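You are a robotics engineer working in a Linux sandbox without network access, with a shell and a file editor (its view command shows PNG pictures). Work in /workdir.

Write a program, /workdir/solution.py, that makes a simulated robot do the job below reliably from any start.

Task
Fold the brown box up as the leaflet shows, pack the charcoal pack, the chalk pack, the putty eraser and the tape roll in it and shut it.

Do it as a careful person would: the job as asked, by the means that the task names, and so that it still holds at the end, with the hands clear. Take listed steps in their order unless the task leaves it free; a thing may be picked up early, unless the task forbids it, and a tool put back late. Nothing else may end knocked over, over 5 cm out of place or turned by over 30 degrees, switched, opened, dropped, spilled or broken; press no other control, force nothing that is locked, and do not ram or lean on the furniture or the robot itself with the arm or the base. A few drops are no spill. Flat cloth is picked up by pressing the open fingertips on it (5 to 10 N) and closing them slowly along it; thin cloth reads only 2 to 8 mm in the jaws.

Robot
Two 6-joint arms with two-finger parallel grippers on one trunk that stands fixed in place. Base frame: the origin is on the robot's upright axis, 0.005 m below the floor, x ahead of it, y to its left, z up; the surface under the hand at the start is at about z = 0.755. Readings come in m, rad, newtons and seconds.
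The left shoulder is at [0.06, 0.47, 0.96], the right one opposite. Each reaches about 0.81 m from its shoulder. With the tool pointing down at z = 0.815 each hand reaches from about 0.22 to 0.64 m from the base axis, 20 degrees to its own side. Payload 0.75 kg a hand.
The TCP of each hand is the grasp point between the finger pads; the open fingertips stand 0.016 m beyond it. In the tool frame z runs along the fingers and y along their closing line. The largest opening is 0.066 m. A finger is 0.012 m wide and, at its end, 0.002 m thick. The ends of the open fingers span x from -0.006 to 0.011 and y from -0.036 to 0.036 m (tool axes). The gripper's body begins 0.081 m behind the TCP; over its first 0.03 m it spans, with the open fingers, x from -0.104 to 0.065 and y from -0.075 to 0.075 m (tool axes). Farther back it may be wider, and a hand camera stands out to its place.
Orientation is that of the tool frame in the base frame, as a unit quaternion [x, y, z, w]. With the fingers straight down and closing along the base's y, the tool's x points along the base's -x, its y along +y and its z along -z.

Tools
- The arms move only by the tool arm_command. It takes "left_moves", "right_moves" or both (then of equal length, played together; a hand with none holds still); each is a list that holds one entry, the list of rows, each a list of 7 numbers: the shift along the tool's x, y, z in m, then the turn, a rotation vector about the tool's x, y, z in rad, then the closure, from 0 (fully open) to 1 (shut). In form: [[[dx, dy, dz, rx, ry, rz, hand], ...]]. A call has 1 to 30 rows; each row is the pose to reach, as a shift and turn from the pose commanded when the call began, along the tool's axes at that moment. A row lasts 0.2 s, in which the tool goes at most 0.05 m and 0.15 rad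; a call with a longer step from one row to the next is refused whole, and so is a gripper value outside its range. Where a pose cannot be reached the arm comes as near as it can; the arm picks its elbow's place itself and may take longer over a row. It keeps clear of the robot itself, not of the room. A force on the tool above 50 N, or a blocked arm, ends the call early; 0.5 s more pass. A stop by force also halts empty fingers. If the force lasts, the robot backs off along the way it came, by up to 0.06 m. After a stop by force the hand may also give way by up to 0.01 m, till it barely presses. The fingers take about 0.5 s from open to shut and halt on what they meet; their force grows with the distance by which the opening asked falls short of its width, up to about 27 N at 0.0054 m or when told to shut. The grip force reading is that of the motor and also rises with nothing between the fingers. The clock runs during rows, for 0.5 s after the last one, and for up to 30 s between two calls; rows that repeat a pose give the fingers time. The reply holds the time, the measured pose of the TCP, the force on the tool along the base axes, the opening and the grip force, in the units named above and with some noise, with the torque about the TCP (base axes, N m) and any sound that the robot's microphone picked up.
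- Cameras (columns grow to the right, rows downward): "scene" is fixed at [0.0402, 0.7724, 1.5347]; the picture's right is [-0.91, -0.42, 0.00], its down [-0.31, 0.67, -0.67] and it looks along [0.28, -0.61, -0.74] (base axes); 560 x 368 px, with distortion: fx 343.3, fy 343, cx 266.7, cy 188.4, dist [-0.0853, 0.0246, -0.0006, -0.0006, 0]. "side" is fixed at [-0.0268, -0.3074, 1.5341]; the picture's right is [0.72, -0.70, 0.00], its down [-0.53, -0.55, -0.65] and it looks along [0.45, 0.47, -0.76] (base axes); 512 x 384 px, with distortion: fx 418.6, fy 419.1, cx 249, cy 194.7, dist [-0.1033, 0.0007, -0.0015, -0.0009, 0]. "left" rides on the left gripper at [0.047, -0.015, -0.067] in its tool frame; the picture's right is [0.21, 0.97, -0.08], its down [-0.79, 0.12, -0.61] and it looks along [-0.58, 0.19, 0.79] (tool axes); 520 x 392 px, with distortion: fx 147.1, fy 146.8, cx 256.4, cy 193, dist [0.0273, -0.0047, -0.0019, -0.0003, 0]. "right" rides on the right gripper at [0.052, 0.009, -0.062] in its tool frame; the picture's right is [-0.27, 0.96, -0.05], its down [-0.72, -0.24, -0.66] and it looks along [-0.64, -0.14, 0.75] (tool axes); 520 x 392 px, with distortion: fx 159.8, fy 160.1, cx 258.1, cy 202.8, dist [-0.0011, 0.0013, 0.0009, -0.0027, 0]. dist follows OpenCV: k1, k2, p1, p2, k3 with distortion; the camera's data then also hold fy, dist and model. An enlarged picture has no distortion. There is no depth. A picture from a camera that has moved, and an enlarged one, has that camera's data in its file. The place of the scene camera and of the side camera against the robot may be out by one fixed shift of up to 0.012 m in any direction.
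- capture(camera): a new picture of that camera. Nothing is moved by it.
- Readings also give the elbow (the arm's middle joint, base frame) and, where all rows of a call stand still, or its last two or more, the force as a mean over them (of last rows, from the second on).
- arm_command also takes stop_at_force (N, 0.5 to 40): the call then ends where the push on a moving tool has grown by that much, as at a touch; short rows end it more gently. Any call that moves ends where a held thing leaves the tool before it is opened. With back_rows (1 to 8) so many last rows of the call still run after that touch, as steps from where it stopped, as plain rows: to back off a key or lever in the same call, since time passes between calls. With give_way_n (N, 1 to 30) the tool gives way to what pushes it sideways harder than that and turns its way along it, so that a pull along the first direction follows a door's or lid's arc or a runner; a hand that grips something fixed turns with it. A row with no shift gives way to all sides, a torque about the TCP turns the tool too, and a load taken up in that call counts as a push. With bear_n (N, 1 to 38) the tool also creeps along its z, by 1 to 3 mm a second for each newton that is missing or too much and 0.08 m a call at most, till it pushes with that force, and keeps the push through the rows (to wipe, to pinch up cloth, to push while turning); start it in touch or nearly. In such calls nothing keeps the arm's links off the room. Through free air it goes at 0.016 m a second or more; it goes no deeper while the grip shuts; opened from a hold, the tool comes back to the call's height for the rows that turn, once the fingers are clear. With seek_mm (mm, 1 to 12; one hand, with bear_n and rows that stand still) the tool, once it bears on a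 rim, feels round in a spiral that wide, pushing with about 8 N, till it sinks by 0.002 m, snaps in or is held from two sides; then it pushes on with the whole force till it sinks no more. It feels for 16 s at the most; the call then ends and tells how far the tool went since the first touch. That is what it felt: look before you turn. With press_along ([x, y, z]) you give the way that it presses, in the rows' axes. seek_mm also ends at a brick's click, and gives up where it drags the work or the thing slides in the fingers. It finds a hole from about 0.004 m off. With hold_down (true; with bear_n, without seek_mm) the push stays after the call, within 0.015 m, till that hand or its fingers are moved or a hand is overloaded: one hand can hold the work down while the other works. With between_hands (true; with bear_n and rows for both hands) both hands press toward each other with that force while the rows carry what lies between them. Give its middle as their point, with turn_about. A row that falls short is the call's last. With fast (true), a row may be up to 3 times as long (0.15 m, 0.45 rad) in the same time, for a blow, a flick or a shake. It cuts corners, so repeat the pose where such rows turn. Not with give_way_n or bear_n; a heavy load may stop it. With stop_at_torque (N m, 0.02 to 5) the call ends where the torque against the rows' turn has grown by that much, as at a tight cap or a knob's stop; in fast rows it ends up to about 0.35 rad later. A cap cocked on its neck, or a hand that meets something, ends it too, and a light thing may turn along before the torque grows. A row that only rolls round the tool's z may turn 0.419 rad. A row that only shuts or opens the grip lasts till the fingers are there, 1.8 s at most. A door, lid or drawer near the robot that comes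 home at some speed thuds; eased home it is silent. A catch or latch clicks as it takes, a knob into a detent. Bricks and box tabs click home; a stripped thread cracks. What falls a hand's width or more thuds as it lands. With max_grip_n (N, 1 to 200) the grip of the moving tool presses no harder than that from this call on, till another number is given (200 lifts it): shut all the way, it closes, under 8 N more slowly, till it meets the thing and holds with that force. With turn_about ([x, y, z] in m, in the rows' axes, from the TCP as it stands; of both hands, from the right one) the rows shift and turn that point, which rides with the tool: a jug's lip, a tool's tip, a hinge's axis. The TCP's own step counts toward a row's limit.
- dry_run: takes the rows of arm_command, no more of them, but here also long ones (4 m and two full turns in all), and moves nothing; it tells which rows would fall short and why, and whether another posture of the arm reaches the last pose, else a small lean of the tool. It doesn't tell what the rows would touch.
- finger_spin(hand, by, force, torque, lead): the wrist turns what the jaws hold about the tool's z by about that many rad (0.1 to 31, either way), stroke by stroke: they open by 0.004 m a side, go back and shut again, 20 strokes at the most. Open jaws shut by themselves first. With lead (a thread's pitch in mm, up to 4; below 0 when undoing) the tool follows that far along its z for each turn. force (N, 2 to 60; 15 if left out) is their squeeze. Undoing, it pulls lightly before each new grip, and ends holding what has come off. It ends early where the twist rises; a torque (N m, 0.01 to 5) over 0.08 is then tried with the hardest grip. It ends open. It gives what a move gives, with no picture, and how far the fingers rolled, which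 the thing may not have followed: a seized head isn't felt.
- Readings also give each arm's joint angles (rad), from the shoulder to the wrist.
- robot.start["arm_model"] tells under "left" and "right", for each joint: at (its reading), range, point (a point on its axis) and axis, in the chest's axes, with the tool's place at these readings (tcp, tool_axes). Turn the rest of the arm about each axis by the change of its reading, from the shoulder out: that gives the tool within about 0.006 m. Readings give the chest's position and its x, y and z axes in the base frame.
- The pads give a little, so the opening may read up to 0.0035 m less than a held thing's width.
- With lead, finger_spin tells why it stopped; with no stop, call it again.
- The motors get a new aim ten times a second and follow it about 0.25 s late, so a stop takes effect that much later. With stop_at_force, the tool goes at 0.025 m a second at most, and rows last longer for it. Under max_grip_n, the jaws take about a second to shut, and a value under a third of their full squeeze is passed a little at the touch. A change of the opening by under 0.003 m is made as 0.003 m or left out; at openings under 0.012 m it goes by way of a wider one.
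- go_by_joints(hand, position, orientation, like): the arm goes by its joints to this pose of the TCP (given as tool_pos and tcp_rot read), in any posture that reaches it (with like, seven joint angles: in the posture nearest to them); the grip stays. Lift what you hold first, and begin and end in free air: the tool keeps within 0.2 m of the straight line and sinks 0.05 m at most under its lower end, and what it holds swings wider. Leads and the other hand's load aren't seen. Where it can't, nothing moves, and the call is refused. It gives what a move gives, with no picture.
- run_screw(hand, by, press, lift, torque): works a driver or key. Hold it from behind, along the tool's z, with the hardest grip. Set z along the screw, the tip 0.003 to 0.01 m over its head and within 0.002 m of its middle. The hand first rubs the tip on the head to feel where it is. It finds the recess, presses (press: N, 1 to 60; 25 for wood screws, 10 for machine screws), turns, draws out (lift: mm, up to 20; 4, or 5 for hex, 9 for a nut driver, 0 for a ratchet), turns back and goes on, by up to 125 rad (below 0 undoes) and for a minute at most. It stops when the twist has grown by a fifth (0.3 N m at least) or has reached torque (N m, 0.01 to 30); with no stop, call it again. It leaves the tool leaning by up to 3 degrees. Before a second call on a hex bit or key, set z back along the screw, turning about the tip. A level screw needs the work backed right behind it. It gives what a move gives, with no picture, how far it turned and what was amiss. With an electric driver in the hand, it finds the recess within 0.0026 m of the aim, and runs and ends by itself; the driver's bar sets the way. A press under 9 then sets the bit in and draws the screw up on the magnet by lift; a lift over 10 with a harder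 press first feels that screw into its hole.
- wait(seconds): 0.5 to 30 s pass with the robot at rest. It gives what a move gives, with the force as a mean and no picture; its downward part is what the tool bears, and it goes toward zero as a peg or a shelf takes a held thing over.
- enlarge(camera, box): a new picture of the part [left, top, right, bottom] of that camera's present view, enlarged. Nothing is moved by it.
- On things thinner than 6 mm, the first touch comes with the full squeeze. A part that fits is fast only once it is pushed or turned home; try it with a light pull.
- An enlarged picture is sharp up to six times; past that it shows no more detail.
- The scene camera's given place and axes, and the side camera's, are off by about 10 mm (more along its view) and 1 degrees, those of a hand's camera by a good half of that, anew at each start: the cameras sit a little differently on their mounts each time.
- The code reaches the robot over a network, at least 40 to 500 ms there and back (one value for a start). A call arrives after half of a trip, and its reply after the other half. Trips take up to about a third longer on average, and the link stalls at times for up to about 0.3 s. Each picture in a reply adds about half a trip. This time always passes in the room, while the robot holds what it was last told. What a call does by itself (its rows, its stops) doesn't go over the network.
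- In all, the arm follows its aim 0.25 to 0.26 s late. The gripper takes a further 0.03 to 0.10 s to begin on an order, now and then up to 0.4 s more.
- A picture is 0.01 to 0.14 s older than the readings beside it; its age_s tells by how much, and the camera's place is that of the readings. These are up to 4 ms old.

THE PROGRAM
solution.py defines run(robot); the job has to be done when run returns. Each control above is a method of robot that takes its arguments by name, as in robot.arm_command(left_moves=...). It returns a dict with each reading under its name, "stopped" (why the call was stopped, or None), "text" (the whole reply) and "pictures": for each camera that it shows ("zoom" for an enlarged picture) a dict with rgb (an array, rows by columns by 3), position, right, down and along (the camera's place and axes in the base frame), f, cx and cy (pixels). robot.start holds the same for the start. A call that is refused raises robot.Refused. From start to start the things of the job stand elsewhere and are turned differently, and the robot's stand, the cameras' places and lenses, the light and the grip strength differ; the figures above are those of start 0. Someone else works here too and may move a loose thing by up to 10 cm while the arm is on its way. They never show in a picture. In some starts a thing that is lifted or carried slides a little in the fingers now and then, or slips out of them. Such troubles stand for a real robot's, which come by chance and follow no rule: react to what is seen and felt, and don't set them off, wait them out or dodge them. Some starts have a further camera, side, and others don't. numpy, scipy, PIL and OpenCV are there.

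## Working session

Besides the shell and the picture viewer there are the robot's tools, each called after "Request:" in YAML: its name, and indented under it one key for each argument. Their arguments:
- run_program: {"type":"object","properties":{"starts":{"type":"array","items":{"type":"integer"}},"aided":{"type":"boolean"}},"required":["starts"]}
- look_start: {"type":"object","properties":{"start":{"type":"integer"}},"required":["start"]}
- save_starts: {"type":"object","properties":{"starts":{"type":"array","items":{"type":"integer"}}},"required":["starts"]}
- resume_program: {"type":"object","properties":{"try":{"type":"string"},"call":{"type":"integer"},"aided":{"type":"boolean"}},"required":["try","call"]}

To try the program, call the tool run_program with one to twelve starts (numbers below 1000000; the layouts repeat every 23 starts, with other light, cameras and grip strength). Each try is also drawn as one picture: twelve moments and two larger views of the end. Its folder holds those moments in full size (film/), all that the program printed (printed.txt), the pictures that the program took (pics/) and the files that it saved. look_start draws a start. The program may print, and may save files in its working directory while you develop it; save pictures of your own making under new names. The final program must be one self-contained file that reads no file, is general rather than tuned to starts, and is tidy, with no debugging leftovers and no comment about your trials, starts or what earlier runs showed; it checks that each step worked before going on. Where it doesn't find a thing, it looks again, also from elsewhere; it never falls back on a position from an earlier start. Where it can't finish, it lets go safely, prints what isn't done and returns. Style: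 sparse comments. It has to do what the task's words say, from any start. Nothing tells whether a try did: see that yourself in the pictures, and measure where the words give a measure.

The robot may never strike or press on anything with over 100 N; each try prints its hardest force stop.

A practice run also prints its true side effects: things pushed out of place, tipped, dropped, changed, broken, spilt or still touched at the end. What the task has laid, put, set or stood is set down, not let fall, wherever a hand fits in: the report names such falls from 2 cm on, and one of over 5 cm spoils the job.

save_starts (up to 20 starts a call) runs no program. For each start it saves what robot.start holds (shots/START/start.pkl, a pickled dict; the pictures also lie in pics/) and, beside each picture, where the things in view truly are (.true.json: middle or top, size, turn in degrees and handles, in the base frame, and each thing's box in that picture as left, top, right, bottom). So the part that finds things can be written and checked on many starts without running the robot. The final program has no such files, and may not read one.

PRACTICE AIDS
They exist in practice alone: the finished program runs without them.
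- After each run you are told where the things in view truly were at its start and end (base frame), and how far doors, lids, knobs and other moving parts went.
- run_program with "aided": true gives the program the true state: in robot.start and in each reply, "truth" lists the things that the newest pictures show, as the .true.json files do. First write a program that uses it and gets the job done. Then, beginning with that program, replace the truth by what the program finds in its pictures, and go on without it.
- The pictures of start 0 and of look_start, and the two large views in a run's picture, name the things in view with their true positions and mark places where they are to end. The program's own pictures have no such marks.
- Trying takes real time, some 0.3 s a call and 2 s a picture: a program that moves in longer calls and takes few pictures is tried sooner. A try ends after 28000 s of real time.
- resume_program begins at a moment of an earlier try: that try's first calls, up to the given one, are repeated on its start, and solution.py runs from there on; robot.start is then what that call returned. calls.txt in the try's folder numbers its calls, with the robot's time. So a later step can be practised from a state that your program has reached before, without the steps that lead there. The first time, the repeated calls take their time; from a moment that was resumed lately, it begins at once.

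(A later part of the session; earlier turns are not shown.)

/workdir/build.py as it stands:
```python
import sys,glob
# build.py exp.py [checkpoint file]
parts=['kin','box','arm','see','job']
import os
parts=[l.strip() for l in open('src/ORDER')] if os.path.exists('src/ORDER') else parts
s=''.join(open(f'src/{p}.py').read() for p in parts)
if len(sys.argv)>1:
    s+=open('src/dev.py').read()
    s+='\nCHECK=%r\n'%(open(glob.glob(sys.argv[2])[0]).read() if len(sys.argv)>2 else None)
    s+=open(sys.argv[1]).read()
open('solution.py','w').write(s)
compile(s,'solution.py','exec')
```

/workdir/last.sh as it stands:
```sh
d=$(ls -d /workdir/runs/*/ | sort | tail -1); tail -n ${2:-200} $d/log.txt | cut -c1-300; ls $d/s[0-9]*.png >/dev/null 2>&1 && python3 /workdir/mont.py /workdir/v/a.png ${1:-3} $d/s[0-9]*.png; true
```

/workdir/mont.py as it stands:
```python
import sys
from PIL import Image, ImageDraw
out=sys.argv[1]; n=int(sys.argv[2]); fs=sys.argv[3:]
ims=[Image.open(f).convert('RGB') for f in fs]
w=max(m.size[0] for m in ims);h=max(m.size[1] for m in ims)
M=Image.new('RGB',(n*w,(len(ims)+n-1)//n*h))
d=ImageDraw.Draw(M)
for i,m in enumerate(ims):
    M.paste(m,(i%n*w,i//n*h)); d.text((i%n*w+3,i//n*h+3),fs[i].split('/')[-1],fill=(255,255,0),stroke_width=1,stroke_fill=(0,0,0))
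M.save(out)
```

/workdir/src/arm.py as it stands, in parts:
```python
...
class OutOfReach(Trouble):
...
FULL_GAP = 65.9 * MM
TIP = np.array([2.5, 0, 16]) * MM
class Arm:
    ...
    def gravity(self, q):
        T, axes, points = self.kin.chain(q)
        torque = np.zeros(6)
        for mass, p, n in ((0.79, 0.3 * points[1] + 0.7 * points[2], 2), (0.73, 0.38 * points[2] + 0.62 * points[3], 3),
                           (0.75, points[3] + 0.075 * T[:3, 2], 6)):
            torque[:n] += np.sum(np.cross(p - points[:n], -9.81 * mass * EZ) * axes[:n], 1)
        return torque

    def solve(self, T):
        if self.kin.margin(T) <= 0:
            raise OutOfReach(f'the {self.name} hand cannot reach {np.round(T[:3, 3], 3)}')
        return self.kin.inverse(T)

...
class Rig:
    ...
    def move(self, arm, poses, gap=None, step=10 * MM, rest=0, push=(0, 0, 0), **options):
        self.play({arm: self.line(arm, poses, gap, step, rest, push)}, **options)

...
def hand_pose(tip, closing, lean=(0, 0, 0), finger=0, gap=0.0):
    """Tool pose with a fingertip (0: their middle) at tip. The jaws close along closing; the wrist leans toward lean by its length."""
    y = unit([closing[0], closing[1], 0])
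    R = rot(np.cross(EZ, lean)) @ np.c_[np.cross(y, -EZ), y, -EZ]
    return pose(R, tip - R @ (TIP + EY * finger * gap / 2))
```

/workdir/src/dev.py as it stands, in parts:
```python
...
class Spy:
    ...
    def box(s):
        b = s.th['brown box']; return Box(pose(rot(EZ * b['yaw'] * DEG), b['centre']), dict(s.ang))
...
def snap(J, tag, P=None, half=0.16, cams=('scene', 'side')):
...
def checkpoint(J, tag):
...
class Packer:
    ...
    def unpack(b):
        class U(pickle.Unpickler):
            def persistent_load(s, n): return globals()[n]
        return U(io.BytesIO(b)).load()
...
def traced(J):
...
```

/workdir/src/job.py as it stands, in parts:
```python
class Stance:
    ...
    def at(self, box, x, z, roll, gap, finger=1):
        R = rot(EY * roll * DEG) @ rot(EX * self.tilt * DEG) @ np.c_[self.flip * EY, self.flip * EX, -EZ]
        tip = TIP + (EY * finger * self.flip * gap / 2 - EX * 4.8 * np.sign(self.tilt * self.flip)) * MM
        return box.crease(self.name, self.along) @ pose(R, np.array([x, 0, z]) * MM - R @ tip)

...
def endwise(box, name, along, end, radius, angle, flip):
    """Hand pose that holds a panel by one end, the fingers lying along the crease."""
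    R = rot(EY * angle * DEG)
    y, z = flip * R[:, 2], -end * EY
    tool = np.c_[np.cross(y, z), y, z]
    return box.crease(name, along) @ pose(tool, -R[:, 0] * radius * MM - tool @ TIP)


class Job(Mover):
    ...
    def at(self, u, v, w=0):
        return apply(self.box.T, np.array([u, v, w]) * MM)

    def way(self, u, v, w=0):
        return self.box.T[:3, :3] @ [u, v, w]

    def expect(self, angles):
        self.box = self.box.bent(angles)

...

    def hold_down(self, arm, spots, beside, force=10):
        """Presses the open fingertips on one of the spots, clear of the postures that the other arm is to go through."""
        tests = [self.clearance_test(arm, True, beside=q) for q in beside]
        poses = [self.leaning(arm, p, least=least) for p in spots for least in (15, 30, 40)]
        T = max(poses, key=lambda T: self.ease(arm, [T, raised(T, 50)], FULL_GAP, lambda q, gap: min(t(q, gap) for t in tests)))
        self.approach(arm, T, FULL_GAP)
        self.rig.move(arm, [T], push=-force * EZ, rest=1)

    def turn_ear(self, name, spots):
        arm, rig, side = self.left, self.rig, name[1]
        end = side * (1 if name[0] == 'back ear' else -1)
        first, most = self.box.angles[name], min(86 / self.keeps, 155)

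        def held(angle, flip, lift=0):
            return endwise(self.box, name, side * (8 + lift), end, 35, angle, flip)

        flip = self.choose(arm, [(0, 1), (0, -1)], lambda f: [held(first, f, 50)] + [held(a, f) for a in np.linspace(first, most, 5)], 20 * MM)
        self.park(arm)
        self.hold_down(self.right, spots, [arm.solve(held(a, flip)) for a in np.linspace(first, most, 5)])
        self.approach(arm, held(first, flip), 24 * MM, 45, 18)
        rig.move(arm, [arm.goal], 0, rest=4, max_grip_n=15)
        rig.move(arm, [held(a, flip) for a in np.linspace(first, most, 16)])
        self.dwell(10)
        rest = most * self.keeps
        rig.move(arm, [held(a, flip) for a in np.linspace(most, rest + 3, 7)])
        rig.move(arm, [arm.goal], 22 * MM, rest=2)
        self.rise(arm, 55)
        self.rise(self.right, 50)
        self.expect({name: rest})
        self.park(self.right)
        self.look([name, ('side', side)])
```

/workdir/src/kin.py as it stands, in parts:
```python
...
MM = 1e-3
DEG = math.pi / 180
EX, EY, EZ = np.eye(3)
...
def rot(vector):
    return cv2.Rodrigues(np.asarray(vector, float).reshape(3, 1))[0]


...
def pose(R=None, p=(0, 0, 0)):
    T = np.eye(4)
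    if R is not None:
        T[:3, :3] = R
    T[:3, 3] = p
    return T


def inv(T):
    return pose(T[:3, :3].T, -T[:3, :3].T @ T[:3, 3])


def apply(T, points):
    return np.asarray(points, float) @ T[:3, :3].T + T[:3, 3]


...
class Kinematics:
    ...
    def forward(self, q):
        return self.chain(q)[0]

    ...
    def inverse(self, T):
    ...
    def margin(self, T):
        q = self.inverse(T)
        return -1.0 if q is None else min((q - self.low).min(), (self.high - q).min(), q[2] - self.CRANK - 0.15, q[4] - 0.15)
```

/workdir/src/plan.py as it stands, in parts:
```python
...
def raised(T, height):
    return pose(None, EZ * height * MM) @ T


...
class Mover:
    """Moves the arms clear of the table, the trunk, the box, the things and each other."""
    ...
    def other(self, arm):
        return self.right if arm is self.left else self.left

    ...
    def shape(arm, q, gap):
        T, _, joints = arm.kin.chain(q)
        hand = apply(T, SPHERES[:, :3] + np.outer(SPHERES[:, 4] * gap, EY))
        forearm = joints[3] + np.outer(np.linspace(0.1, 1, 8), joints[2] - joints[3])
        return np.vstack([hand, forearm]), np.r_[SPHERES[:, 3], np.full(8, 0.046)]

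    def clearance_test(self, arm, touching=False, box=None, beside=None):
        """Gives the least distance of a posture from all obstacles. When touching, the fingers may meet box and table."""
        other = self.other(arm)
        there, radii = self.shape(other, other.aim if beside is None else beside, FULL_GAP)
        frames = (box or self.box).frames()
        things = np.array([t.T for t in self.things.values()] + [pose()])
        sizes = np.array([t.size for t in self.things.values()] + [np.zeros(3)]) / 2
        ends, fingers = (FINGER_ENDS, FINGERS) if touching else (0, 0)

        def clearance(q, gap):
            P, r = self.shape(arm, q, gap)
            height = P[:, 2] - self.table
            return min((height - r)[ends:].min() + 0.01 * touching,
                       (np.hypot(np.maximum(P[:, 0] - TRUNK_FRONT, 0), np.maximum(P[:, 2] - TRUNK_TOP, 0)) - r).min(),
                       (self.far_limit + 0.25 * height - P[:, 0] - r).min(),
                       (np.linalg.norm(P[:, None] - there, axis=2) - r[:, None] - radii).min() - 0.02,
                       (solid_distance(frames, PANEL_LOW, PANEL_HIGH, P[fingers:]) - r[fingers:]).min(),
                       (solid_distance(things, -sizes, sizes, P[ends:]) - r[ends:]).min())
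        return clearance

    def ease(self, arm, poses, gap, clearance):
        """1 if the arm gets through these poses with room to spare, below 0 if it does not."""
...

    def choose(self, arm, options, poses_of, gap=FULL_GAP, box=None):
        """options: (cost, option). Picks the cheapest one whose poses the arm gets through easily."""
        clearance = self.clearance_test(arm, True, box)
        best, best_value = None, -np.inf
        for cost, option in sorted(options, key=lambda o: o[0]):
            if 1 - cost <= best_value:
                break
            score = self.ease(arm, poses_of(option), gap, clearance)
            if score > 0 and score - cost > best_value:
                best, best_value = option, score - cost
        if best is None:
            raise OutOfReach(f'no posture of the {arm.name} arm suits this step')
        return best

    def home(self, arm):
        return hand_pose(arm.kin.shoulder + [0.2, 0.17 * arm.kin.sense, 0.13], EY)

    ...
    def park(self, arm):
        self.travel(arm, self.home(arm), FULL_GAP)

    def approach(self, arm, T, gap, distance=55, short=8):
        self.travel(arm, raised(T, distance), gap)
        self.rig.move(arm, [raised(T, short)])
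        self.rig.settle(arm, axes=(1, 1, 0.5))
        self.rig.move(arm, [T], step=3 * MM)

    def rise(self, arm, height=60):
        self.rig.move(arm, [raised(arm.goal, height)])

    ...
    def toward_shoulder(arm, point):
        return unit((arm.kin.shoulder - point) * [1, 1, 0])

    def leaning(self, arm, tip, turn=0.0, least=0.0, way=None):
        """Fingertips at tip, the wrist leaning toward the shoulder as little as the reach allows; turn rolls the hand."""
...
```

```bash
cd /workdir && ls runs | tail -20 && ls runs/017* && cat runs/017*/log.txt | cut -c1-220 | tail -70; cat lib.py; ls v | head -50; ls start0/pics
```

```text
002_start1
003_start2
004_start18
004_start2
004_start8
005_start2
006_start2
007_start2
008_start2
009_start2
010_start2
011_start2
012_start2
013_start2
014_start2
015_start2
016_start2
017_start2
calls.txt
ck_end.txt
ck_sides.txt
film
film.png
log.txt
look0043.pkl
look0056.pkl
look0069.pkl
look0084.pkl
look0100.pkl
look0112.pkl
look0125.pkl
look0141.pkl
pics
printed.txt
rec.pkl
solution.py
#43 LOOK [404, 165] -9 
#56 LOOK [406, 164] -9 s-=32
#69 LOOK [408, 163] -9 s-=46
#73 fork:10 l e[0,0,-1] g4 [-94.4,34.7,11.9] F[-11,7,8] o4.3 box [413,163,745] -9 t0 s-=66
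#74 carry:3 l e[-1,1,-1] g4 [-91.7,34.4,12.9] F[-11,7,5] o4.7 box [413,163,745] -9 t0 s-=78
#75 carry:3 l e[0,1,-2] g22 [-92.6,33.8,13.7] F[10,-11,-7] o2.5 box [405,225,746] -2 t1 s-=84
#76 raise_side:7 l e[0,0,-2] g22 [-83.0,35.1,9.8] F[-15,5,7] o2.2 box [405,230,746] 0 t1 s-=137 fe-=-2 be-=-2
#78 raise_side:9 l e[0,0,-2] g22 [-92.5,34.9,13.1] F[9,-7,-4] o2.2 box [406,230,745] 0 t0 s-=86
#79 raise_side:10 l e[0,0,-2] g0 [-92.4,34.9,13.1] F[1,-1,0] o36.0 box [406,230,745] 0 t0 s-=81
#84 LOOK [406, 230] 0 s-=81
#100 LOOK [404, 230] 0 s+=29 s-=81
#112 LOOK [402, 231] -1 s+=29 s-=81
#125 LOOK [407, 232] -1 s+=48 s-=81
#132 fork:10 l e[-1,3,-5] g22 [96.3,36.8,16.6] F[23,-11,-3] o2.2 box [408,230,745] -1 t0 s-=81 s+=72
#133 raise_side:7 l e[-1,1,-3] g22 [83.9,38.6,12.0] F[5,-1,7] o2.2 box [414,231,745] 0 t0 s-=81 s+=137 fe+=-3 be+=-3
#135 raise_side:9 l e[-3,1,-5] g22 [95.2,38.2,17.3] F[-16,9,5] o2.2 box [411,231,745] 0 t0 s-=81 s+=87
#136 raise_side:10 l e[-3,2,-5] g0 [95.4,38.1,17.3] F[7,-3,0] o36.0 box [411,231,745] 0 t0 s-=81 s+=82
#141 LOOK [411, 231] 0 s+=82 s-=81
CHECKPOINT sides call 141
 File "solution.py", line 745, in approach
    self.rig.move(arm, [raised(T, short)])
    ~~~~~~~~~~~~~^^^^^^^^^^^^^^^^^^^^^^^^^
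  File "solution.py", line 425, in move
    self.play({arm: self.line(arm, poses, gap, step, rest, push)}, **options)
                    ~~~~~~~~~^^^^^^^^^^^^^^^^^^^^^^^^^^^^^^^^^^^
  File "solution.py", line 420, in line
    track += [(arm.solve(blend(A, B, (i + 1) / n)), now + (g - now) * (i + 1) / n, push) for i in range(n)]
               ~~~~~~~~~^^^^^^^^^^^^^^^^^^^^^^^^^^
  File "solution.py", line 335, in solve
    raise OutOfReach(f'the {self.name} hand cannot reach {np.round(T[:3, 3], 3)}')
<run_path>.OutOfReach: the right hand cannot reach [0.4 0.1 0.8]

CHECKPOINT end call 143
import pickle, json, glob, os
exec(''.join(open(f'/workdir/src/{p}.py').read() for p in ([l.strip() for l in open('/workdir/src/ORDER')] if os.path.exists('/workdir/src/ORDER') else ['kin','box','arm','see','job'])))
from PIL import Image
np.set_printoptions(suppress=True, linewidth=200, precision=2)
def shot(n):
    s=pickle.load(open(f'/workdir/shots/{n}/start.pkl','rb')); th={}
    for f in glob.glob(f'/workdir/shots/{n}/pics/*.true.json'):
        for t in json.load(open(f))['things']: th[t['name']]=t
    return s,th
a.png
b.png
m_scene0.png
m_scene1.png
m_side0.png
m_side1.png
000_left.json
000_left.png
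000_right.json
000_right.png
000_scene.json
000_scene.png
000_side.json
000_side.png
```

View /workdir/start0/pics/000_side.png

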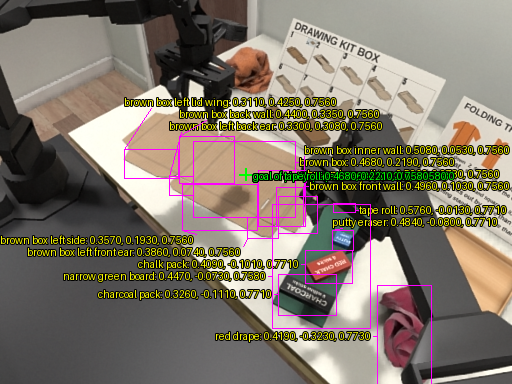

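View /workdir/runs/017_start2/film.png

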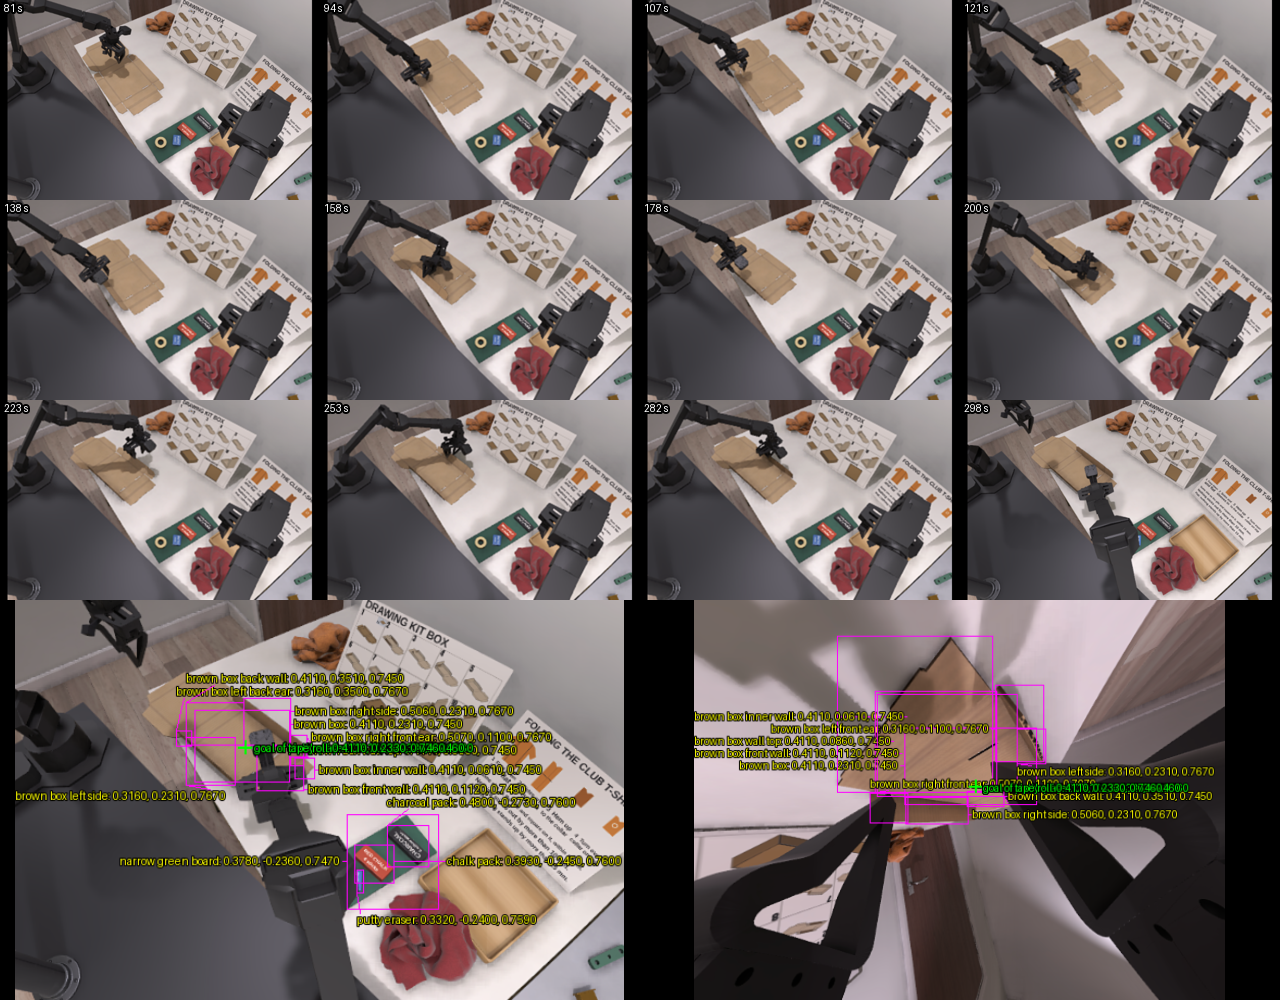

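```bash
cd /workdir && cat > off.py <<'EOF'
# offline helpers: load a checkpoint without the robot
import pickle, json, glob, os, sys
exec(''.join(open(f'/workdir/src/{p.strip()}.py').read() for p in open('/workdir/src/ORDER')))
import builtins
_p=print
exec(open('/workdir/src/dev.py').read())
print=builtins.print
np.set_printoptions(suppress=True, linewidth=200, precision=3)
def load(pat):
    b,n=open(sorted(glob.glob(pat))[-1]).read().split()
    return Packer.unpack(pickle.loads(zlib.decompress(base64.b64decode(b))))
EOF
cat > t1.py <<'EOF'
exec(open('off.py').read())
J=load('runs/017*/ck_end.txt')
R=J.right
print(R.aim, R.kin.low,R.kin.high, R.goal)
for least in (15,30,40):
    T=J.leaning(R,J.at(-45,-172,1.5),least=least)
    print(least,[ (round(R.kin.margin(raised(T,h)),2)) for h in (0,8,55)], R.kin.inverse(T))
EOF
python3 t1.py
```

```text
[ 1.046  0.694  1.538 -0.     0.211  0.   ] [-3.054 -1.815  0.035 -3.054 -1.833 -3.054] [3.054 1.222 3.107 3.054 2.199 3.054] [[-0.384 -0.866  0.322  0.362]
 [-0.663  0.501  0.556  0.052]
 [-0.643 -0.    -0.766  0.815]
 [ 0.     0.     0.     1.   ]]
15 [np.float64(0.24), np.float64(0.25), np.float64(0.32)] [ 1.046  0.986  0.999  0.     0.896 -0.   ]
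30 [np.float64(0.26), np.float64(0.27), np.float64(0.37)] [ 1.046  0.849  1.36   0.     0.408 -0.   ]
40 [np.float64(-0.05), np.float64(-0.03), np.float64(0.06)] [ 1.046  0.815  1.527 -0.     0.102  0.   ]
```

```bash
cd /workdir && python3 - <<'EOF'
s=open('src/job.py').read()
old=s[s.index('    def hold_down'):s.index('    def turn_ear')]
new='''    def hold_down(self, arm, spots, beside, force=10):
        """Presses the fingertips on one of the spots, clear of the postures that the other arm is to go through."""
        options = [(least / 200 + abs(turn) / 900 + abs(swing) / 300,
                    self.leaning(arm, p, turn, least, rot(EZ * swing * DEG) @ self.toward_shoulder(arm, p)))
                   for p in spots for least in (0, 15, 30, 40) for turn in (0, 70, -70, 140, -140) for swing in (0, 40, -40)]
        T = self.choose(arm, options, lambda T: [T, raised(T, 50)], 0, beside=beside)
        self.approach(arm, T, 0)
        self.rig.move(arm, [T], push=-force * EZ, rest=1)

'''
s=s.replace(old,new)
open('src/job.py','w').write(s)
s=open('src/plan.py').read()
s=s.replace('''        there, radii = self.shape(other, other.aim if beside is None else beside, FULL_GAP)
''','''        there, radii = map(np.concatenate, zip(*[self.shape(other, q, FULL_GAP) for q in beside or [other.aim]]))
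''')
s=s.replace("def choose(self, arm, options, poses_of, gap=FULL_GAP, box=None):","def choose(self, arm, options, poses_of, gap=FULL_GAP, box=None, beside=None):")
s=s.replace("clearance = self.clearance_test(arm, True, box)","clearance = self.clearance_test(arm, True, box, beside)")
open('src/plan.py','w').write(s)
EOF
cat > t1.py <<'EOF'
exec(open('off.py').read())
import time
J=load('runs/017*/ck_sides.txt')
R=J.right;L=J.left
class Done(Exception):pass
def ap(arm,T,*a,**k): 
    print(np.round(apply(inv(J.box.T)@T,TIP)*1000), T[:3,2],T[:3,0], arm.kin.inverse(T)); raise Done
J.approach=ap; J.park=lambda a:None
for s in (-1,1):
    t=time.time()
    try: J.turn_ear(('front ear',s),[J.at(-s*u,-180,1.5) for u in (70,30)])
    except Done: pass
    print(time.time()-t)
EOF
python3 t1.py
```

```text
[  70. -180.    1.] [-0.012  0.643 -0.766] [ 0.014 -0.766 -0.643] [ 0.737  1.133  0.85   0.737  0.804 -1.282]
0.19578051567077637Traceback (most recent call last):
  File "/workdir/t1.py", line 11, in <module>
    try: J.turn_ear(('front ear',s),[J.at(-s*u,-180,1.5) for u in (70,30)])
         ~~~~~~~~~~^^^^^^^^^^^^^^^^^^^^^^^^^^^^^^^^^^^^^^^^^^^^^^^^^^^^^^^^
  File "<string>", line 901, in turn_ear
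  File "<string>", line 708, in choose
OutOfReach: no posture of the left arm suits this step
```

```bash
cd /workdir && python3 - <<'EOF'
s=open('src/job.py').read()
old=s[s.index('    def turn_ear'):]
new='''    def turn_ear(self, name, spots):
        arm, rig, side = self.left, self.rig, name[1]
        end = side * (1 if name[0] == 'back ear' else -1)
        first, most = self.box.angles[name], min(86 / self.keeps, 155)

        def held(angle, flip, lean, lift=0):
            T = endwise(self.box, name, side * (8 + lift), end, 35, angle, flip)
            tip = apply(T, TIP)
            return hand_pose(tip, T[:3, 1], self.toward_shoulder(arm, tip) * lean * DEG)

        sweep = np.linspace(first, most, 16)
        grip = self.choose(arm, [(lean / 20, (flip, lean)) for flip in (1, -1) for lean in (0, 5, 10)],
                           lambda g: [held(first, *g, 50)] + [held(a, *g) for a in sweep[::3]], 20 * MM)
        self.park(arm)
        self.hold_down(self.right, spots, [arm.solve(held(a, *grip)) for a in sweep[::3]])
        self.approach(arm, held(first, *grip), 24 * MM, 45, 18)
        rig.move(arm, [arm.goal], 0, rest=4, max_grip_n=15)
        rig.move(arm, [held(a, *grip) for a in sweep])
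        self.dwell(10)
        rest = most * self.keeps
        rig.move(arm, [held(a, *grip) for a in np.linspace(most, rest + 3, 7)])
        rig.move(arm, [arm.goal], 22 * MM, rest=2)
        self.rise(arm, 55)
        self.rise(self.right, 50)
        self.expect({name: rest})
        self.park(self.right)
        self.look([name, ('side', side)])
'''
s=s.replace(old,new)
open('src/job.py','w').write(s)
EOF
python3 t1.py
cat > src/e2.py <<'EOF'
Job.look=true_look
def experiment(J,rig,L,R,spy):
    traced(J)
    dwell=J.dwell
    def d(s): snap(J,'dwell',cams=('scene',)); dwell(s)
    J.dwell=d
    try:
      for s in (-1,1):
        J.turn_ear(('front ear',s),[J.at(-s*u,-180,1.5) for u in (70,30)])
    finally: del J.dwell
    snap(J,'end')
    checkpoint(J,'ears')
EOF
python3 build.py src/e2.py 'runs/017*/ck_sides.txt'
```

```text
Traceback (most recent call last):
  File "/workdir/t1.py", line 11, in <module>
    try: J.turn_ear(('front ear',s),[J.at(-s*u,-180,1.5) for u in (70,30)])
         ~~~~~~~~~~^^^^^^^^^^^^^^^^^^^^^^^^^^^^^^^^^^^^^^^^^^^^^^^^^^^^^^^^
  File "<string>", line 907, in turn_ear
  File "<string>", line 889, in hold_down
  File "<string>", line 708, in choose
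OutOfReach: no posture of the right arm suits this step
```

Request:
resume_program:
  try: "017_start2"
  call: 141
  aided: true

```text
start 2: the program ran to its end; ended at 294 s after 1 calls; force stops 0; side effects: none; picture: runs/018_start2/film.png
truly, at the start (base frame, m): brown box middle [0.425, 0.055, 0.745], turned -12.0 degrees; charcoal pack middle [0.48, -0.273, 0.76], turned 85.0 degrees; brown box inside top [0.426, 0.057, 0.746], turned -12.0 degrees; chalk pack middle [0.393, -0.245, 0.76], turned -92.0 degrees; putty eraser middle [0.332, -0.24, 0.759], turned -142.0 degrees; tape roll middle [0.276, -0.197, 0.76], turned 174.0 degrees; brown box left side middle [0.314, 0.078, 0.745], turned to 0.0 degrees (shut 90.0, open 0.0); brown box left front ear middle [0.289, -0.041, 0.745], turned to -0.0 degrees (shut 90.0, open 0.0); brown box front wall middle [0.401, -0.062, 0.745], turned to -0.0 degrees (shut 90.0, open 0.0); brown box wall top middle [0.396, -0.087, 0.745], turned to 0.0 degrees (shut 90.0, open 0.0); brown box inner wall middle [0.391, -0.112, 0.745], turned to 0.0 degrees (shut 90.0, open 0.0); brown box left back ear middle [0.338, 0.194, 0.745], turned to 0.0 degrees (shut 90.0, open 0.0); brown box back wall middle [0.45, 0.172, 0.745], turned to -0.0 degrees (shut 90.0, open 0.0); brown box right side middle [0.537, 0.032, 0.745], turned to 0.0 degrees (shut 90.0, open 0.0); red drape middle [0.322, -0.421, 0.762], its own corners [[0.293, -0.4, 0.744], [0.235, -0.459, 0.76], [0.382, -0.494, 0.744], [0.361, -0.339, 0.744]], 28% lying open; brown box right front ear middle [0.512, -0.087, 0.745], turned to -0.0 degrees (shut 90.0, open 0.0)
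truly, at the end (base frame, m): brown box middle [0.411, 0.231, 0.745], turned 0.0 degrees; charcoal pack middle [0.48, -0.273, 0.76], turned 85.0 degrees; brown box inside top [0.411, 0.233, 0.746], turned 0.0 degrees; chalk pack middle [0.393, -0.245, 0.76], turned -92.0 degrees; putty eraser middle [0.332, -0.24, 0.759], turned -142.0 degrees; tape roll middle [0.276, -0.197, 0.76], turned 174.0 degrees; red drape middle [0.322, -0.421, 0.762], its own corners [[0.293, -0.4, 0.744], [0.235, -0.459, 0.76], [0.382, -0.494, 0.744], [0.361, -0.339, 0.744]], 28% lying open; brown box left back ear middle [0.316, 0.35, 0.767], turned to -1.1 degrees (shut 90.0, open 0.0); brown box left side middle [0.316, 0.231, 0.767], turned to 80.9 degrees (shut 90.0, open 0.0); wooden tray middle [0.514, -0.467, 0.757], turned -102.0 degrees; narrow green board middle [0.378, -0.236, 0.747], turned -105.0 degrees; brown box back wall middle [0.411, 0.351, 0.745], turned to 0.0 degrees (shut 90.0, open 0.0); brown box left front ear middle [0.316, 0.11, 0.767], turned to -1.1 degrees (shut 90.0, open 0.0); brown box left lid wing middle [0.307, 0.468, 0.745], turned to 0.0 degrees (shut 90.0, open 0.0); brown box right back ear middle [0.507, 0.35, 0.767], turned to -1.1 degrees (shut 90.0, open 0.0); brown box right side middle [0.506, 0.231, 0.767], turned to 81.7 degrees (shut 90.0, open 0.0)
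truly, parts that move: brown box left side turns from 90 (shut) to 0 (open) degrees: 0 at the start, 0 to 136.8 on the way, 80.9 at the end; brown box left front ear turns from 90 (shut) to 0 (open) degrees: -0 at the start, -3.3 to -0 on the way, -1.1 at the end; brown box front wall turns from 90 (shut) to 0 (open) degrees: -0 at the start, -0 to 0.2 on the way, 0.2 at the end; brown box wall top turns from 90 (shut) to 0 (open) degrees: 0 at the start, 0 to 0 on the way, 0 at the end; brown box inner wall turns from 90 (shut) to 0 (open) degrees: 0 at the start, 0 to 0 on the way, 0 at the end; brown box left back ear turns from 90 (shut) to 0 (open) degrees: 0 at the start, -3.5 to 0 on the way, -1.1 at the end; brown box back wall turns from 90 (shut) to 0 (open) degrees: -0 at the start, -0 to 0.8 on the way, 0 at the end; brown box right side turns from 90 (shut) to 0 (open) degrees: 0 at the start, 0 to 137.5 on the way, 81.7 at the end
```

```bash
cd /workdir && ./last.sh 2
```

```text
py", line 1058, in experiment
    J.turn_ear(('front ear',s),[J.at(-s*u,-180,1.5) for u in (70,30)])
    ~~~~~~~~~~^^^^^^^^^^^^^^^^^^^^^^^^^^^^^^^^^^^^^^^^^^^^^^^^^^^^^^^^
  File "solution.py", line 907, in turn_ear
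    self.hold_down(self.right, spots, [arm.solve(held(a, *grip)) for a in sweep[::3]])
    ~~~~~~~~~~~~~~^^^^^^^^^^^^^^^^^^^^^^^^^^^^^^^^^^^^^^^^^^^^^^^^^^^^^^^^^^^^^^^^^^^^
  File "solution.py", line 889, in hold_down
    T = self.choose(arm, options, lambda T: [T, raised(T, 50)], 0, beside=beside)
  File "solution.py", line 708, in choose
    raise OutOfReach(f'no posture of the {arm.name} arm suits this step')
<run_path>.OutOfReach: no posture of the right arm suits this step

CHECKPOINT end call 142
```

```bash
cd /workdir && python3 - <<'EOF'
s=open('src/plan.py').read()
old=s[s.index('    def choose'):s.index('    def home')]
new='''    def ranked(self, arm, options, poses_of, gap=FULL_GAP, box=None, beside=None):
        """options: (cost, option). Yields those whose poses the arm gets through, cheap and easy ones first."""
        clearance = self.clearance_test(arm, True, box, beside)
        found = []
        for cost, option in sorted(options, key=lambda o: o[0]):
            while found and found[-1][0] >= 1 - cost:
                yield found.pop()[1]
            score = self.ease(arm, poses_of(option), gap, clearance)
            if score > 0:
                found = sorted(found + [(score - cost, option)], key=lambda o: o[0])
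        yield from (option for _, option in reversed(found))

    def choose(self, arm, *args, **keys):
        for option in self.ranked(arm, *args, **keys):
            return option
        raise OutOfReach(f'no posture of the {arm.name} arm suits this step')

'''
s=s.replace(old,new).replace("- radii).min() - 0.02,","- radii).min() - 0.012,")
open('src/plan.py','w').write(s)
s=open('src/job.py').read()
old=s[s.index('    def hold_down'):s.index('    def turn_ear')]
new='''    def steady(self, arm, spots, options, poses_of, gap, force=10):
        """Picks one of the options for the arm, and has the other hand hold the blank down at one of the spots, out of its way."""
        helper = self.other(arm)
        holds = [(least / 200 + abs(turn) / 900 + abs(swing) / 300,
                  self.leaning(helper, p, turn, least, rot(EZ * swing * DEG) @ self.toward_shoulder(helper, p)))
                 for p in spots for least in (0, 15, 30, 45) for turn in (0, 70, -70, 140, -140) for swing in (0, 40, -40)]
        for option in self.ranked(arm, options, poses_of, gap):
            for T in self.ranked(helper, holds, lambda T: [T, raised(T, 50)], 0, beside=[arm.solve(X) for X in poses_of(option)]):
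                self.approach(helper, T, 0)
                self.rig.move(helper, [T], push=-force * EZ, rest=1)
                return option
        raise OutOfReach('the hands are in each other\\'s way')

'''
s=s.replace(old,new)
s=s.replace('''        grip = self.choose(arm, [(lean / 20, (flip, lean)) for flip in (1, -1) for lean in (0, 5, 10)],
                           lambda g: [held(first, *g, 50)] + [held(a, *g) for a in sweep[::3]], 20 * MM)
        self.park(arm)
        self.hold_down(self.right, spots, [arm.solve(held(a, *grip)) for a in sweep[::3]])
''','''        self.park(arm)
        grip = self.steady(arm, spots, [(lean / 20, (flip, lean)) for flip in (1, -1) for lean in (0, 5, 10)],
                           lambda g: [held(first, *g, 50)] + [held(a, *g) for a in sweep[::3]], 20 * MM)
''')
open('src/job.py','w').write(s)
EOF
cat >> off.py <<'EOF'
class Fake:
    """perfect robot for planning tests"""
    class Refused(Exception): pass
    def __init__(s,J): s.J=J; s.n=0; s.rows=0; s.last={}
    def state(s): return ''
    def reply(s):
        s.n+=1; r={'text':'','stopped':None}
        for a in s.J.rig.arms.values():
            q=(a.aim-a.offsets) if a.aim is not None else a.q; T=a.kin.forward(q); n=a.name
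            r[n+'_tcp_rot']=Rotation.from_matrix(T[:3,:3]).as_quat(); r[n+'_tool_pos']=T[:3,3]; r[n+'_joint angles']=np.insert(q,2,0)
            r[n+'_opening']=s.opening(a); r[n+'_ft_force']=[0,0,0]; r[n+'_grip_force']=0
        s.last=r
        return r
    def opening(s,a):
        f=sys._getframe()
        while f:
            if f.f_code.co_name=='lever': return a.gap+0.008
            f=f.f_back
        return max(a.gap,0.0025)
    def arm_command(s,**k):
        s.rows+=len((k.get('left_moves') or k.get('right_moves'))[0]); return s.reply()
    def wait(s,**k): return s.reply()
    def go_by_joints(s,**k): return s.reply()
def offline(pat):
    J=load(pat); J.rig.robot=Fake(J); Job.look=lambda *a,**k:None
    return J
def show(J,arm,tag=''):
    T=inv(J.box.T)@arm.goal
    print(tag,arm.name,'tip',np.round(apply(T,TIP)*1000),'z',T[:3,2].round(2),'x',T[:3,0].round(2),'q',arm.aim.round(2),'clear',round(J.clearance_test(arm,True)(arm.aim,arm.gap)*1000))
def verbose():
    ap=Mover.approach
    def f(J,arm,*a,**k): ap(J,arm,*a,**k); show(J,arm,sys._getframe(1).f_code.co_name)
    Mover.approach=f
EOF
cat > t1.py <<'EOF'
exec(open('off.py').read())
J=offline('runs/017*/ck_sides.txt'); verbose()
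for s in (-1,1):
    J.turn_ear(('front ear',s),[J.at(-s*u,-180,1.5) for u in (70,30)])
print(J.rig.robot.n,J.rig.robot.rows)
EOF
time python3 t1.py;python3 build.py src/e2.py 'runs/017*/ck_sides.txt'
```

```text
steady right tip [  70. -180.    1.] z [-0.01  0.71 -0.71] x [ 0.01 -0.71 -0.71] q [ 0.72  1.12  0.93  0.91  0.76 -1.45] clear 23
turn_ear left tip [ -97. -128.   30.] z [-0.  0. -1.] x [0.02 1.   0.  ] q [ 0.97  0.58  1.66 -0.    0.9  -0.62] clear 53
steady right tip [ -70. -180.    2.] z [ 0.12  0.23 -0.97] x [-0.98  0.16 -0.09] q [1.07 0.91 1.16 0.   0.81 1.22] clear 31
turn_ear left tip [  97. -128.   30.] z [ 0.07 -0.06 -1.  ] x [ 0.02 -1.    0.06] q [0.68 0.93 0.98 0.   1.14 2.27] clear 31
34 296
real	0m1.488s
user	0m1.327s
sys	0m0.132s
```

Request:
resume_program:
  try: "017_start2"
  call: 141
  aided: true

```text
start 2: the program ran to its end; ended at 417 s after 49 calls; force stops 0; side effects: none; picture: runs/019_start2/film.png
truly, at the start (base frame, m): brown box middle [0.425, 0.055, 0.745], turned -12.0 degrees; charcoal pack middle [0.48, -0.273, 0.76], turned 85.0 degrees; brown box inside top [0.426, 0.057, 0.746], turned -12.0 degrees; chalk pack middle [0.393, -0.245, 0.76], turned -92.0 degrees; putty eraser middle [0.332, -0.24, 0.759], turned -142.0 degrees; tape roll middle [0.276, -0.197, 0.76], turned 174.0 degrees; brown box left side middle [0.314, 0.078, 0.745], turned to 0.0 degrees (shut 90.0, open 0.0); brown box left front ear middle [0.289, -0.041, 0.745], turned to -0.0 degrees (shut 90.0, open 0.0); brown box front wall middle [0.401, -0.062, 0.745], turned to -0.0 degrees (shut 90.0, open 0.0); brown box wall top middle [0.396, -0.087, 0.745], turned to 0.0 degrees (shut 90.0, open 0.0); brown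 box inner wall middle [0.391, -0.112, 0.745], turned to 0.0 degrees (shut 90.0, open 0.0); brown box left back ear middle [0.338, 0.194, 0.745], turned to 0.0 degrees (shut 90.0, open 0.0); brown box back wall middle [0.45, 0.172, 0.745], turned to -0.0 degrees (shut 90.0, open 0.0); brown box right side middle [0.537, 0.032, 0.745], turned to 0.0 degrees (shut 90.0, open 0.0); red drape middle [0.322, -0.421, 0.762], its own corners [[0.293, -0.4, 0.744], [0.235, -0.459, 0.76], [0.382, -0.494, 0.744], [0.361, -0.339, 0.744]], 28% lying open; brown box right front ear middle [0.512, -0.087, 0.745], turned to -0.0 degrees (shut 90.0, open 0.0)
truly, at the end (base frame, m): brown box middle [0.412, 0.229, 0.745], turned 0.0 degrees; charcoal pack middle [0.48, -0.273, 0.76], turned 85.0 degrees; brown box inside top [0.412, 0.23, 0.747], turned 0.0 degrees; chalk pack middle [0.393, -0.245, 0.76], turned -92.0 degrees; putty eraser middle [0.332, -0.24, 0.759], turned -142.0 degrees; tape roll middle [0.276, -0.197, 0.76], turned 174.0 degrees; brown box right front ear middle [0.478, 0.134, 0.772], turned to 88.4 degrees (shut 90.0, open 0.0); brown box front wall middle [0.412, 0.109, 0.745], turned to -0.8 degrees (shut 90.0, open 0.0); brown box right side middle [0.507, 0.228, 0.768], turned to 81.8 degrees (shut 90.0, open 0.0); brown box wall top middle [0.411, 0.084, 0.745], turned to 0.4 degrees (shut 90.0, open 0.0); brown box inner wall middle [0.411, 0.058, 0.745], turned to 0.3 degrees (shut 90.0, open 0.0); brown box left front ear middle [0.345, 0.135, 0.772], turned to 88.7 degrees (shut 90.0, open 0.0); brown box left side middle [0.317, 0.229, 0.767], turned to 81.3 degrees (shut 90.0, open 0.0); brown box right back ear middle [0.508, 0.347, 0.767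], turned to -1.1 degrees (shut 90.0, open 0.0); brown box back wall middle [0.413, 0.348, 0.745], turned to 0.2 degrees (shut 90.0, open 0.0); brown box left back ear middle [0.318, 0.348, 0.767], turned to -1.1 degrees (shut 90.0, open 0.0)
truly, parts that move: brown box left side turns from 90 (shut) to 0 (open) degrees: 0 at the start, 0 to 86.5 on the way, 81.3 at the end; brown box left front ear turns from 90 (shut) to 0 (open) degrees: -0 at the start, -2.2 to 148.7 on the way, 88.7 at the end; brown box front wall turns from 90 (shut) to 0 (open) degrees: -0 at the start, -5.3 to 0.2 on the way, -0.8 at the end; brown box wall top turns from 90 (shut) to 0 (open) degrees: 0 at the start, 0 to 1.2 on the way, 0.4 at the end; brown box inner wall turns from 90 (shut) to 0 (open) degrees: 0 at the start, 0 to 2 on the way, 0.3 at the end; brown box left back ear turns from 90 (shut) to 0 (open) degrees: 0 at the start, -1.1 to 0 on the way, -1.1 at the end; brown box back wall turns from 90 (shut) to 0 (open) degrees: -0 at the start, -1.3 to 1.2 on the way, 0.2 at the end; brown box right side turns from 90 (shut) to 0 (open) degrees: 0 at the start, 0 to 92.4 on the way, 81.8 at the end
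```

```bash
cd /workdir && ./last.sh 2
```

```text
#146 steady:9 r e[0,-1,-6] g17 [70.5,-178.6,7.5] F[12,9,15] o0.0 box [412,232,745] 0 t0 s-=81 s+=82
#152 turn_ear:15 l e[0,-1,2] g13 [-96.5,-127.6,28.3] F[1,1,5] o2.9 box [412,232,745] 0 t0 s-=84 fe-=-2 s+=82
#154 turn_ear:16 l e[-2,0,0] g12 [-76.3,-63.3,33.1] F[13,-13,-7] o2.5 box [411,232,748] 0 t1 front=-2 inner=2 s-=86 fe-=148 s+=82
#157 turn_ear:19 l e[-3,-1,0] g12 [-59.0,-92.9,35.4] F[-7,11,1] o2.2 box [411,232,747] 1 t1 front=-4 inner=2 s-=86 fe-=90 s+=82
#158 turn_ear:20 l e[-3,-1,0] g0 [-58.8,-93.3,35.3] F[4,-5,1] o22.3 box [411,232,745] 1 t0 s-=81 fe-=89 s+=82
#165 LOOK [410, 231] 0 fe-=89 s-=81 s+=82
#170 steady:9 r e[0,0,-2] g17 [-70.1,-179.8,3.4] F[-1,-3,13] o0.0 box [410,231,745] 0 t0 s-=81 fe-=89 s+=82
#175 turn_ear:15 l e[2,1,2] g13 [94.4,-129.1,27.9] F[-3,2,3] o2.9 box [412,230,745] 0 t0 s-=81 fe-=89 s+=89 fe+=-3
#177 turn_ear:16 l e[4,4,2] g12 [73.9,-67.4,31.0] F[-19,9,2] o2.2 box [414,229,747] -1 t1 front=-5 inner=2 s-=81 fe-=89 s+=92 fe+=148
#180 turn_ear:19 l e[3,2,3] g12 [58.0,-95.6,32.5] F[-15,12,2] o2.5 box [413,229,747] 0 t1 front=-5 inner=2 s-=81 fe-=89 s+=90 fe+=89
#181 turn_ear:20 l e[3,2,3] g0 [57.9,-95.9,32.6] F[3,-3,-1] o22.3 box [413,229,745] 0 t0 s-=81 fe-=89 s+=82 fe+=88
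#188 LOOK [412, 229] 0 fe+=88 s+=82 fe-=89 s-=81
CHECKPOINT ears call 190
CHECKPOINT end call 190
```

View /workdir/v/a.png

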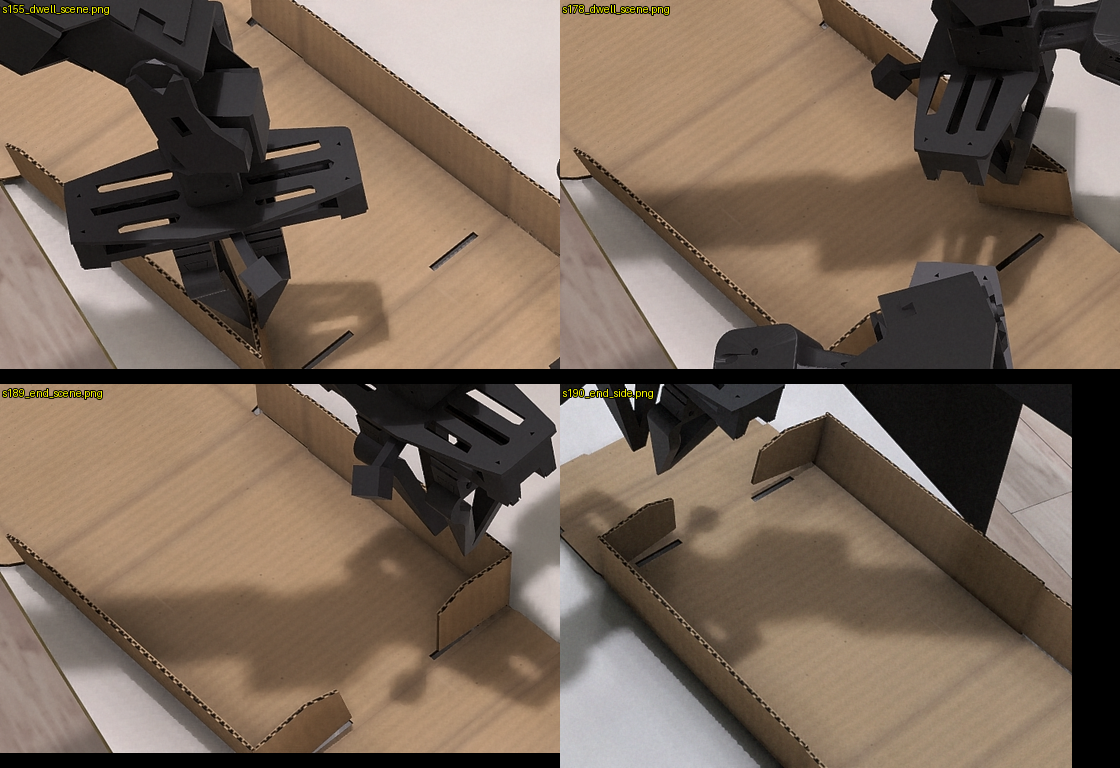

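```bash
cd /workdir && cat > t2.py <<'EOF'
exec(open('off.py').read())
J=load('runs/019*/ck_end.txt')
rec=pickle.load(open(glob.glob('runs/019*/rec.pkl')[0],'rb'))
for name in ('right','left'):
  a=J.rig.arms[name]; print(name,a.shoulder_bias); lastc=None; lastq=None
  for n,c,r in rec:
    if lastc is not None and np.allclose(c[name],lastc): continue
    lastc=c[name]
    qc=a.kin.inverse(c[name]); T=pose(Rotation.from_quat(r[name+'_tcp_rot']).as_matrix(),r[name+'_tool_pos']); q=a.kin.inverse(T); g=a.gravity(q)
    w=-(q-qc-a.SAG*g)/(a.DRY+a.LOADED*abs(g))
    print(n,'q',q.round(2),'dq',None if lastq is None else ((q-lastq)*1000).round().astype(int),'w',w.round(2),'g',g[1].round(1))
    lastq=q
EOF
python3 t2.py
```

```text
right [0.001 0.001]
142 q [ 0.18 -0.27  1.8  -0.01  1.61  0.18] dq None w [ 0.46 -1.33  1.53  0.54 -0.02  1.58] g 3.1
143 q [ 0.73  1.01  0.95  0.81  0.8  -1.33] dq [  554  1276  -850   813  -816 -1513] w [ 1.06  0.85 -0.38  2.27 -1.39 -2.67] g 9.2
144 q [ 0.73  1.1   0.94  0.87  0.74 -1.42] dq [  1  88  -9  64 -56 -90] w [ 0.74  1.14 -1.92 -0.16  0.51 -0.02] g 9.3
145 q [ 0.73  1.11  0.94  0.88  0.73 -1.44] dq [  0   9  -4  13  -7 -14] w [ 0.87  1.51 -2.29 -1.46  0.53  0.38] g 9.3
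146 q [ 0.73  1.11  0.94  0.89  0.74 -1.44] dq [ 0  2  0  7  2 -6] w [ 1.04  2.54  1.75 -9.31  2.37  1.89] g 9.3
160 q [ 0.73  1.02  0.96  0.82  0.79 -1.35] dq [  0 -87  20 -76  53  94] w [ 1.02 -1.15  0.69 -0.23  0.8   0.99] g 9.2
161 q [ 0.71 -0.29  1.73 -0.03  1.7   0.72] dq [  -21 -1316   774  -849   907  2066] w [-0.42 -1.42  1.49 -0.75  0.71  1.3 ] g 2.9
167 q [ 1.1   0.82  1.14 -0.04  0.91 -1.19] dq [  388  1111  -588    -7  -791 -1905] w [ 0.08  0.83 -0.59  0.99 -0.56 -3.1 ] g 8.6
168 q [ 1.1   0.89  1.17 -0.04  0.81 -1.19] dq [   0   79   23   -2 -100   -5] w [ 0.18  0.87  0.63  1.56  0.26 -1.66] g 8.7
169 q [ 1.1   0.9   1.16 -0.04  0.8  -1.19] dq [ 0 10 -2 -1 -8  2] w [ 0.04  1.09  0.65  1.76 -1.2  -2.05] g 8.7
170 q [ 1.1   0.9   1.17 -0.04  0.8  -1.2 ] dq [-1 -1  2  4 -1 -8] w [0.41 2.15 2.4  0.74 4.35 0.12] g 8.7
183 q [ 1.1   0.82  1.14 -0.03  0.9  -1.2 ] dq [  0 -81 -22   6 105  -5] w [ 0.49 -1.06 -0.3  -0.83 -0.07  0.6 ] g 8.6
184 q [ 0.72 -0.3   1.73 -0.03  1.7   0.72] dq [ -378 -1122   589     2   797  1925] w [-3.4  -1.13  1.29  0.81  0.33  0.16] g 2.9
left [ 0.001 -0.001]
142 q [ 0.69 -0.3   1.73  0.01  1.71  0.67] dq None w [ 3.66 -1.29  1.34  0.27  0.26  3.23] g 2.9
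147 q [ 0.97  0.5   1.63  0.01  1.01 -0.63] dq [  281   797   -96     2  -699 -1304] w [ 0.22  0.92 -0.64 -0.19 -2.26 -2.44] g 6.9
148 q [ 0.97  0.55  1.66  0.01  0.94 -0.64] dq [  1  47  25   0 -75  -5] w [-0.17  1.09  0.57 -0.1  -0.75 -1.26] g 7.0
149 q [ 0.96  0.55  1.65  0.01  0.94 -0.65] dq [ -7   4 -10   0   8  -7] w [-1.37  0.99 -0.74 -0.19  0.04 -0.68] g 7.0
150 q [ 0.96  0.55  1.65  0.01  0.94 -0.65] dq [ 1 -1  6  0 -5  1] w [ 1.03 -1.12  0.94 -0.17 -1.28  1.6 ] g 7.0
151 q [ 0.96  0.58  1.67  0.01  0.89 -0.64] dq [  2  34  11   0 -47   1] w [ 0.46  1.04  0.57 -0.2  -0.54  1.3 ] g 7.0
153 q [0.82 0.48 1.84 0.01 0.82 1.73] dq [-145 -101  175    0  -76 2374] w [ 2.22 -1.12  1.16 -0.19 -0.65  1.48] g 6.4
154 q [0.82 0.47 1.86 0.01 0.81 1.82] dq [  2  -8  16   1 -10  86] w [ 1.96 -1.04  0.98 -0.35 -0.16  2.15] g 6.4
157 q [0.84 0.55 1.69 0.   0.88 0.82] dq [  20   81 -163   -6   78 -997] w [ 2.15  1.13 -1.59  1.36  3.3  -2.43] g 6.9
159 q [0.84 0.45 1.65 0.01 1.04 0.8 ] dq [   2 -103  -41    8  154  -14] w [ 1.6  -0.95 -1.23 -1.05  0.55  0.89] g 6.7
166 q [ 0.69 -0.3   1.73  0.01  1.71  0.68] dq [-150 -749   78   -4  669 -128] w [-0.55 -1.42  1.28  0.18  1.45 -0.3 ] g 2.9
171 q [0.68 0.86 0.96 0.01 1.23 2.25] dq [ -14 1161 -773    3 -476 1576] w [-0.46  1.18 -1.65 -0.67 -0.66  1.42] g 8.8
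172 q [0.68 0.9  0.99 0.01 1.16 2.26] dq [  0  32  34  -2 -68   5] w [-0.29  1.34 -0.61 -0.11  0.82  0.17] g 8.8
173 q [0.68 0.91 0.96 0.01 1.18 2.26] dq [  0  15 -27   1  21  -2] w [ 1.44  0.9  -0.36 -0.66 -0.79  0.81] g 8.9
174 q [0.68 0.93 0.99 0.01 1.13 2.25] dq [  0  18  30   1 -54  -1] w [ 1.41  1.29 -0.73 -0.92  0.77  0.98] g 8.9
176 q [ 0.63  0.75  1.35  0.01  0.97 -0.32] dq [  -52  -184   352    -1  -162 -2573] w [-3.54  0.95 -1.52 -1.64  0.77 -1.63] g 8.0
177 q [ 0.62  0.75  1.34  0.01  0.97 -0.41] dq [ -4   3  -5  -3   1 -94] w [-3.82  0.99 -1.57 -0.99  0.88 -1.11] g 8.1
180 q [0.68 0.76 1.31 0.02 0.99 0.66] dq [  54   13  -32    7   22 1077] w [ 0.19  0.89 -1.5  -2.04  0.41  3.8 ] g 8.1
182 q [0.68 0.67 1.27 0.01 1.11 0.68] dq [  1 -87 -42  -2 120  13] w [-0.06 -1.12 -1.48 -1.52  2.01  0.65] g 8.0
```

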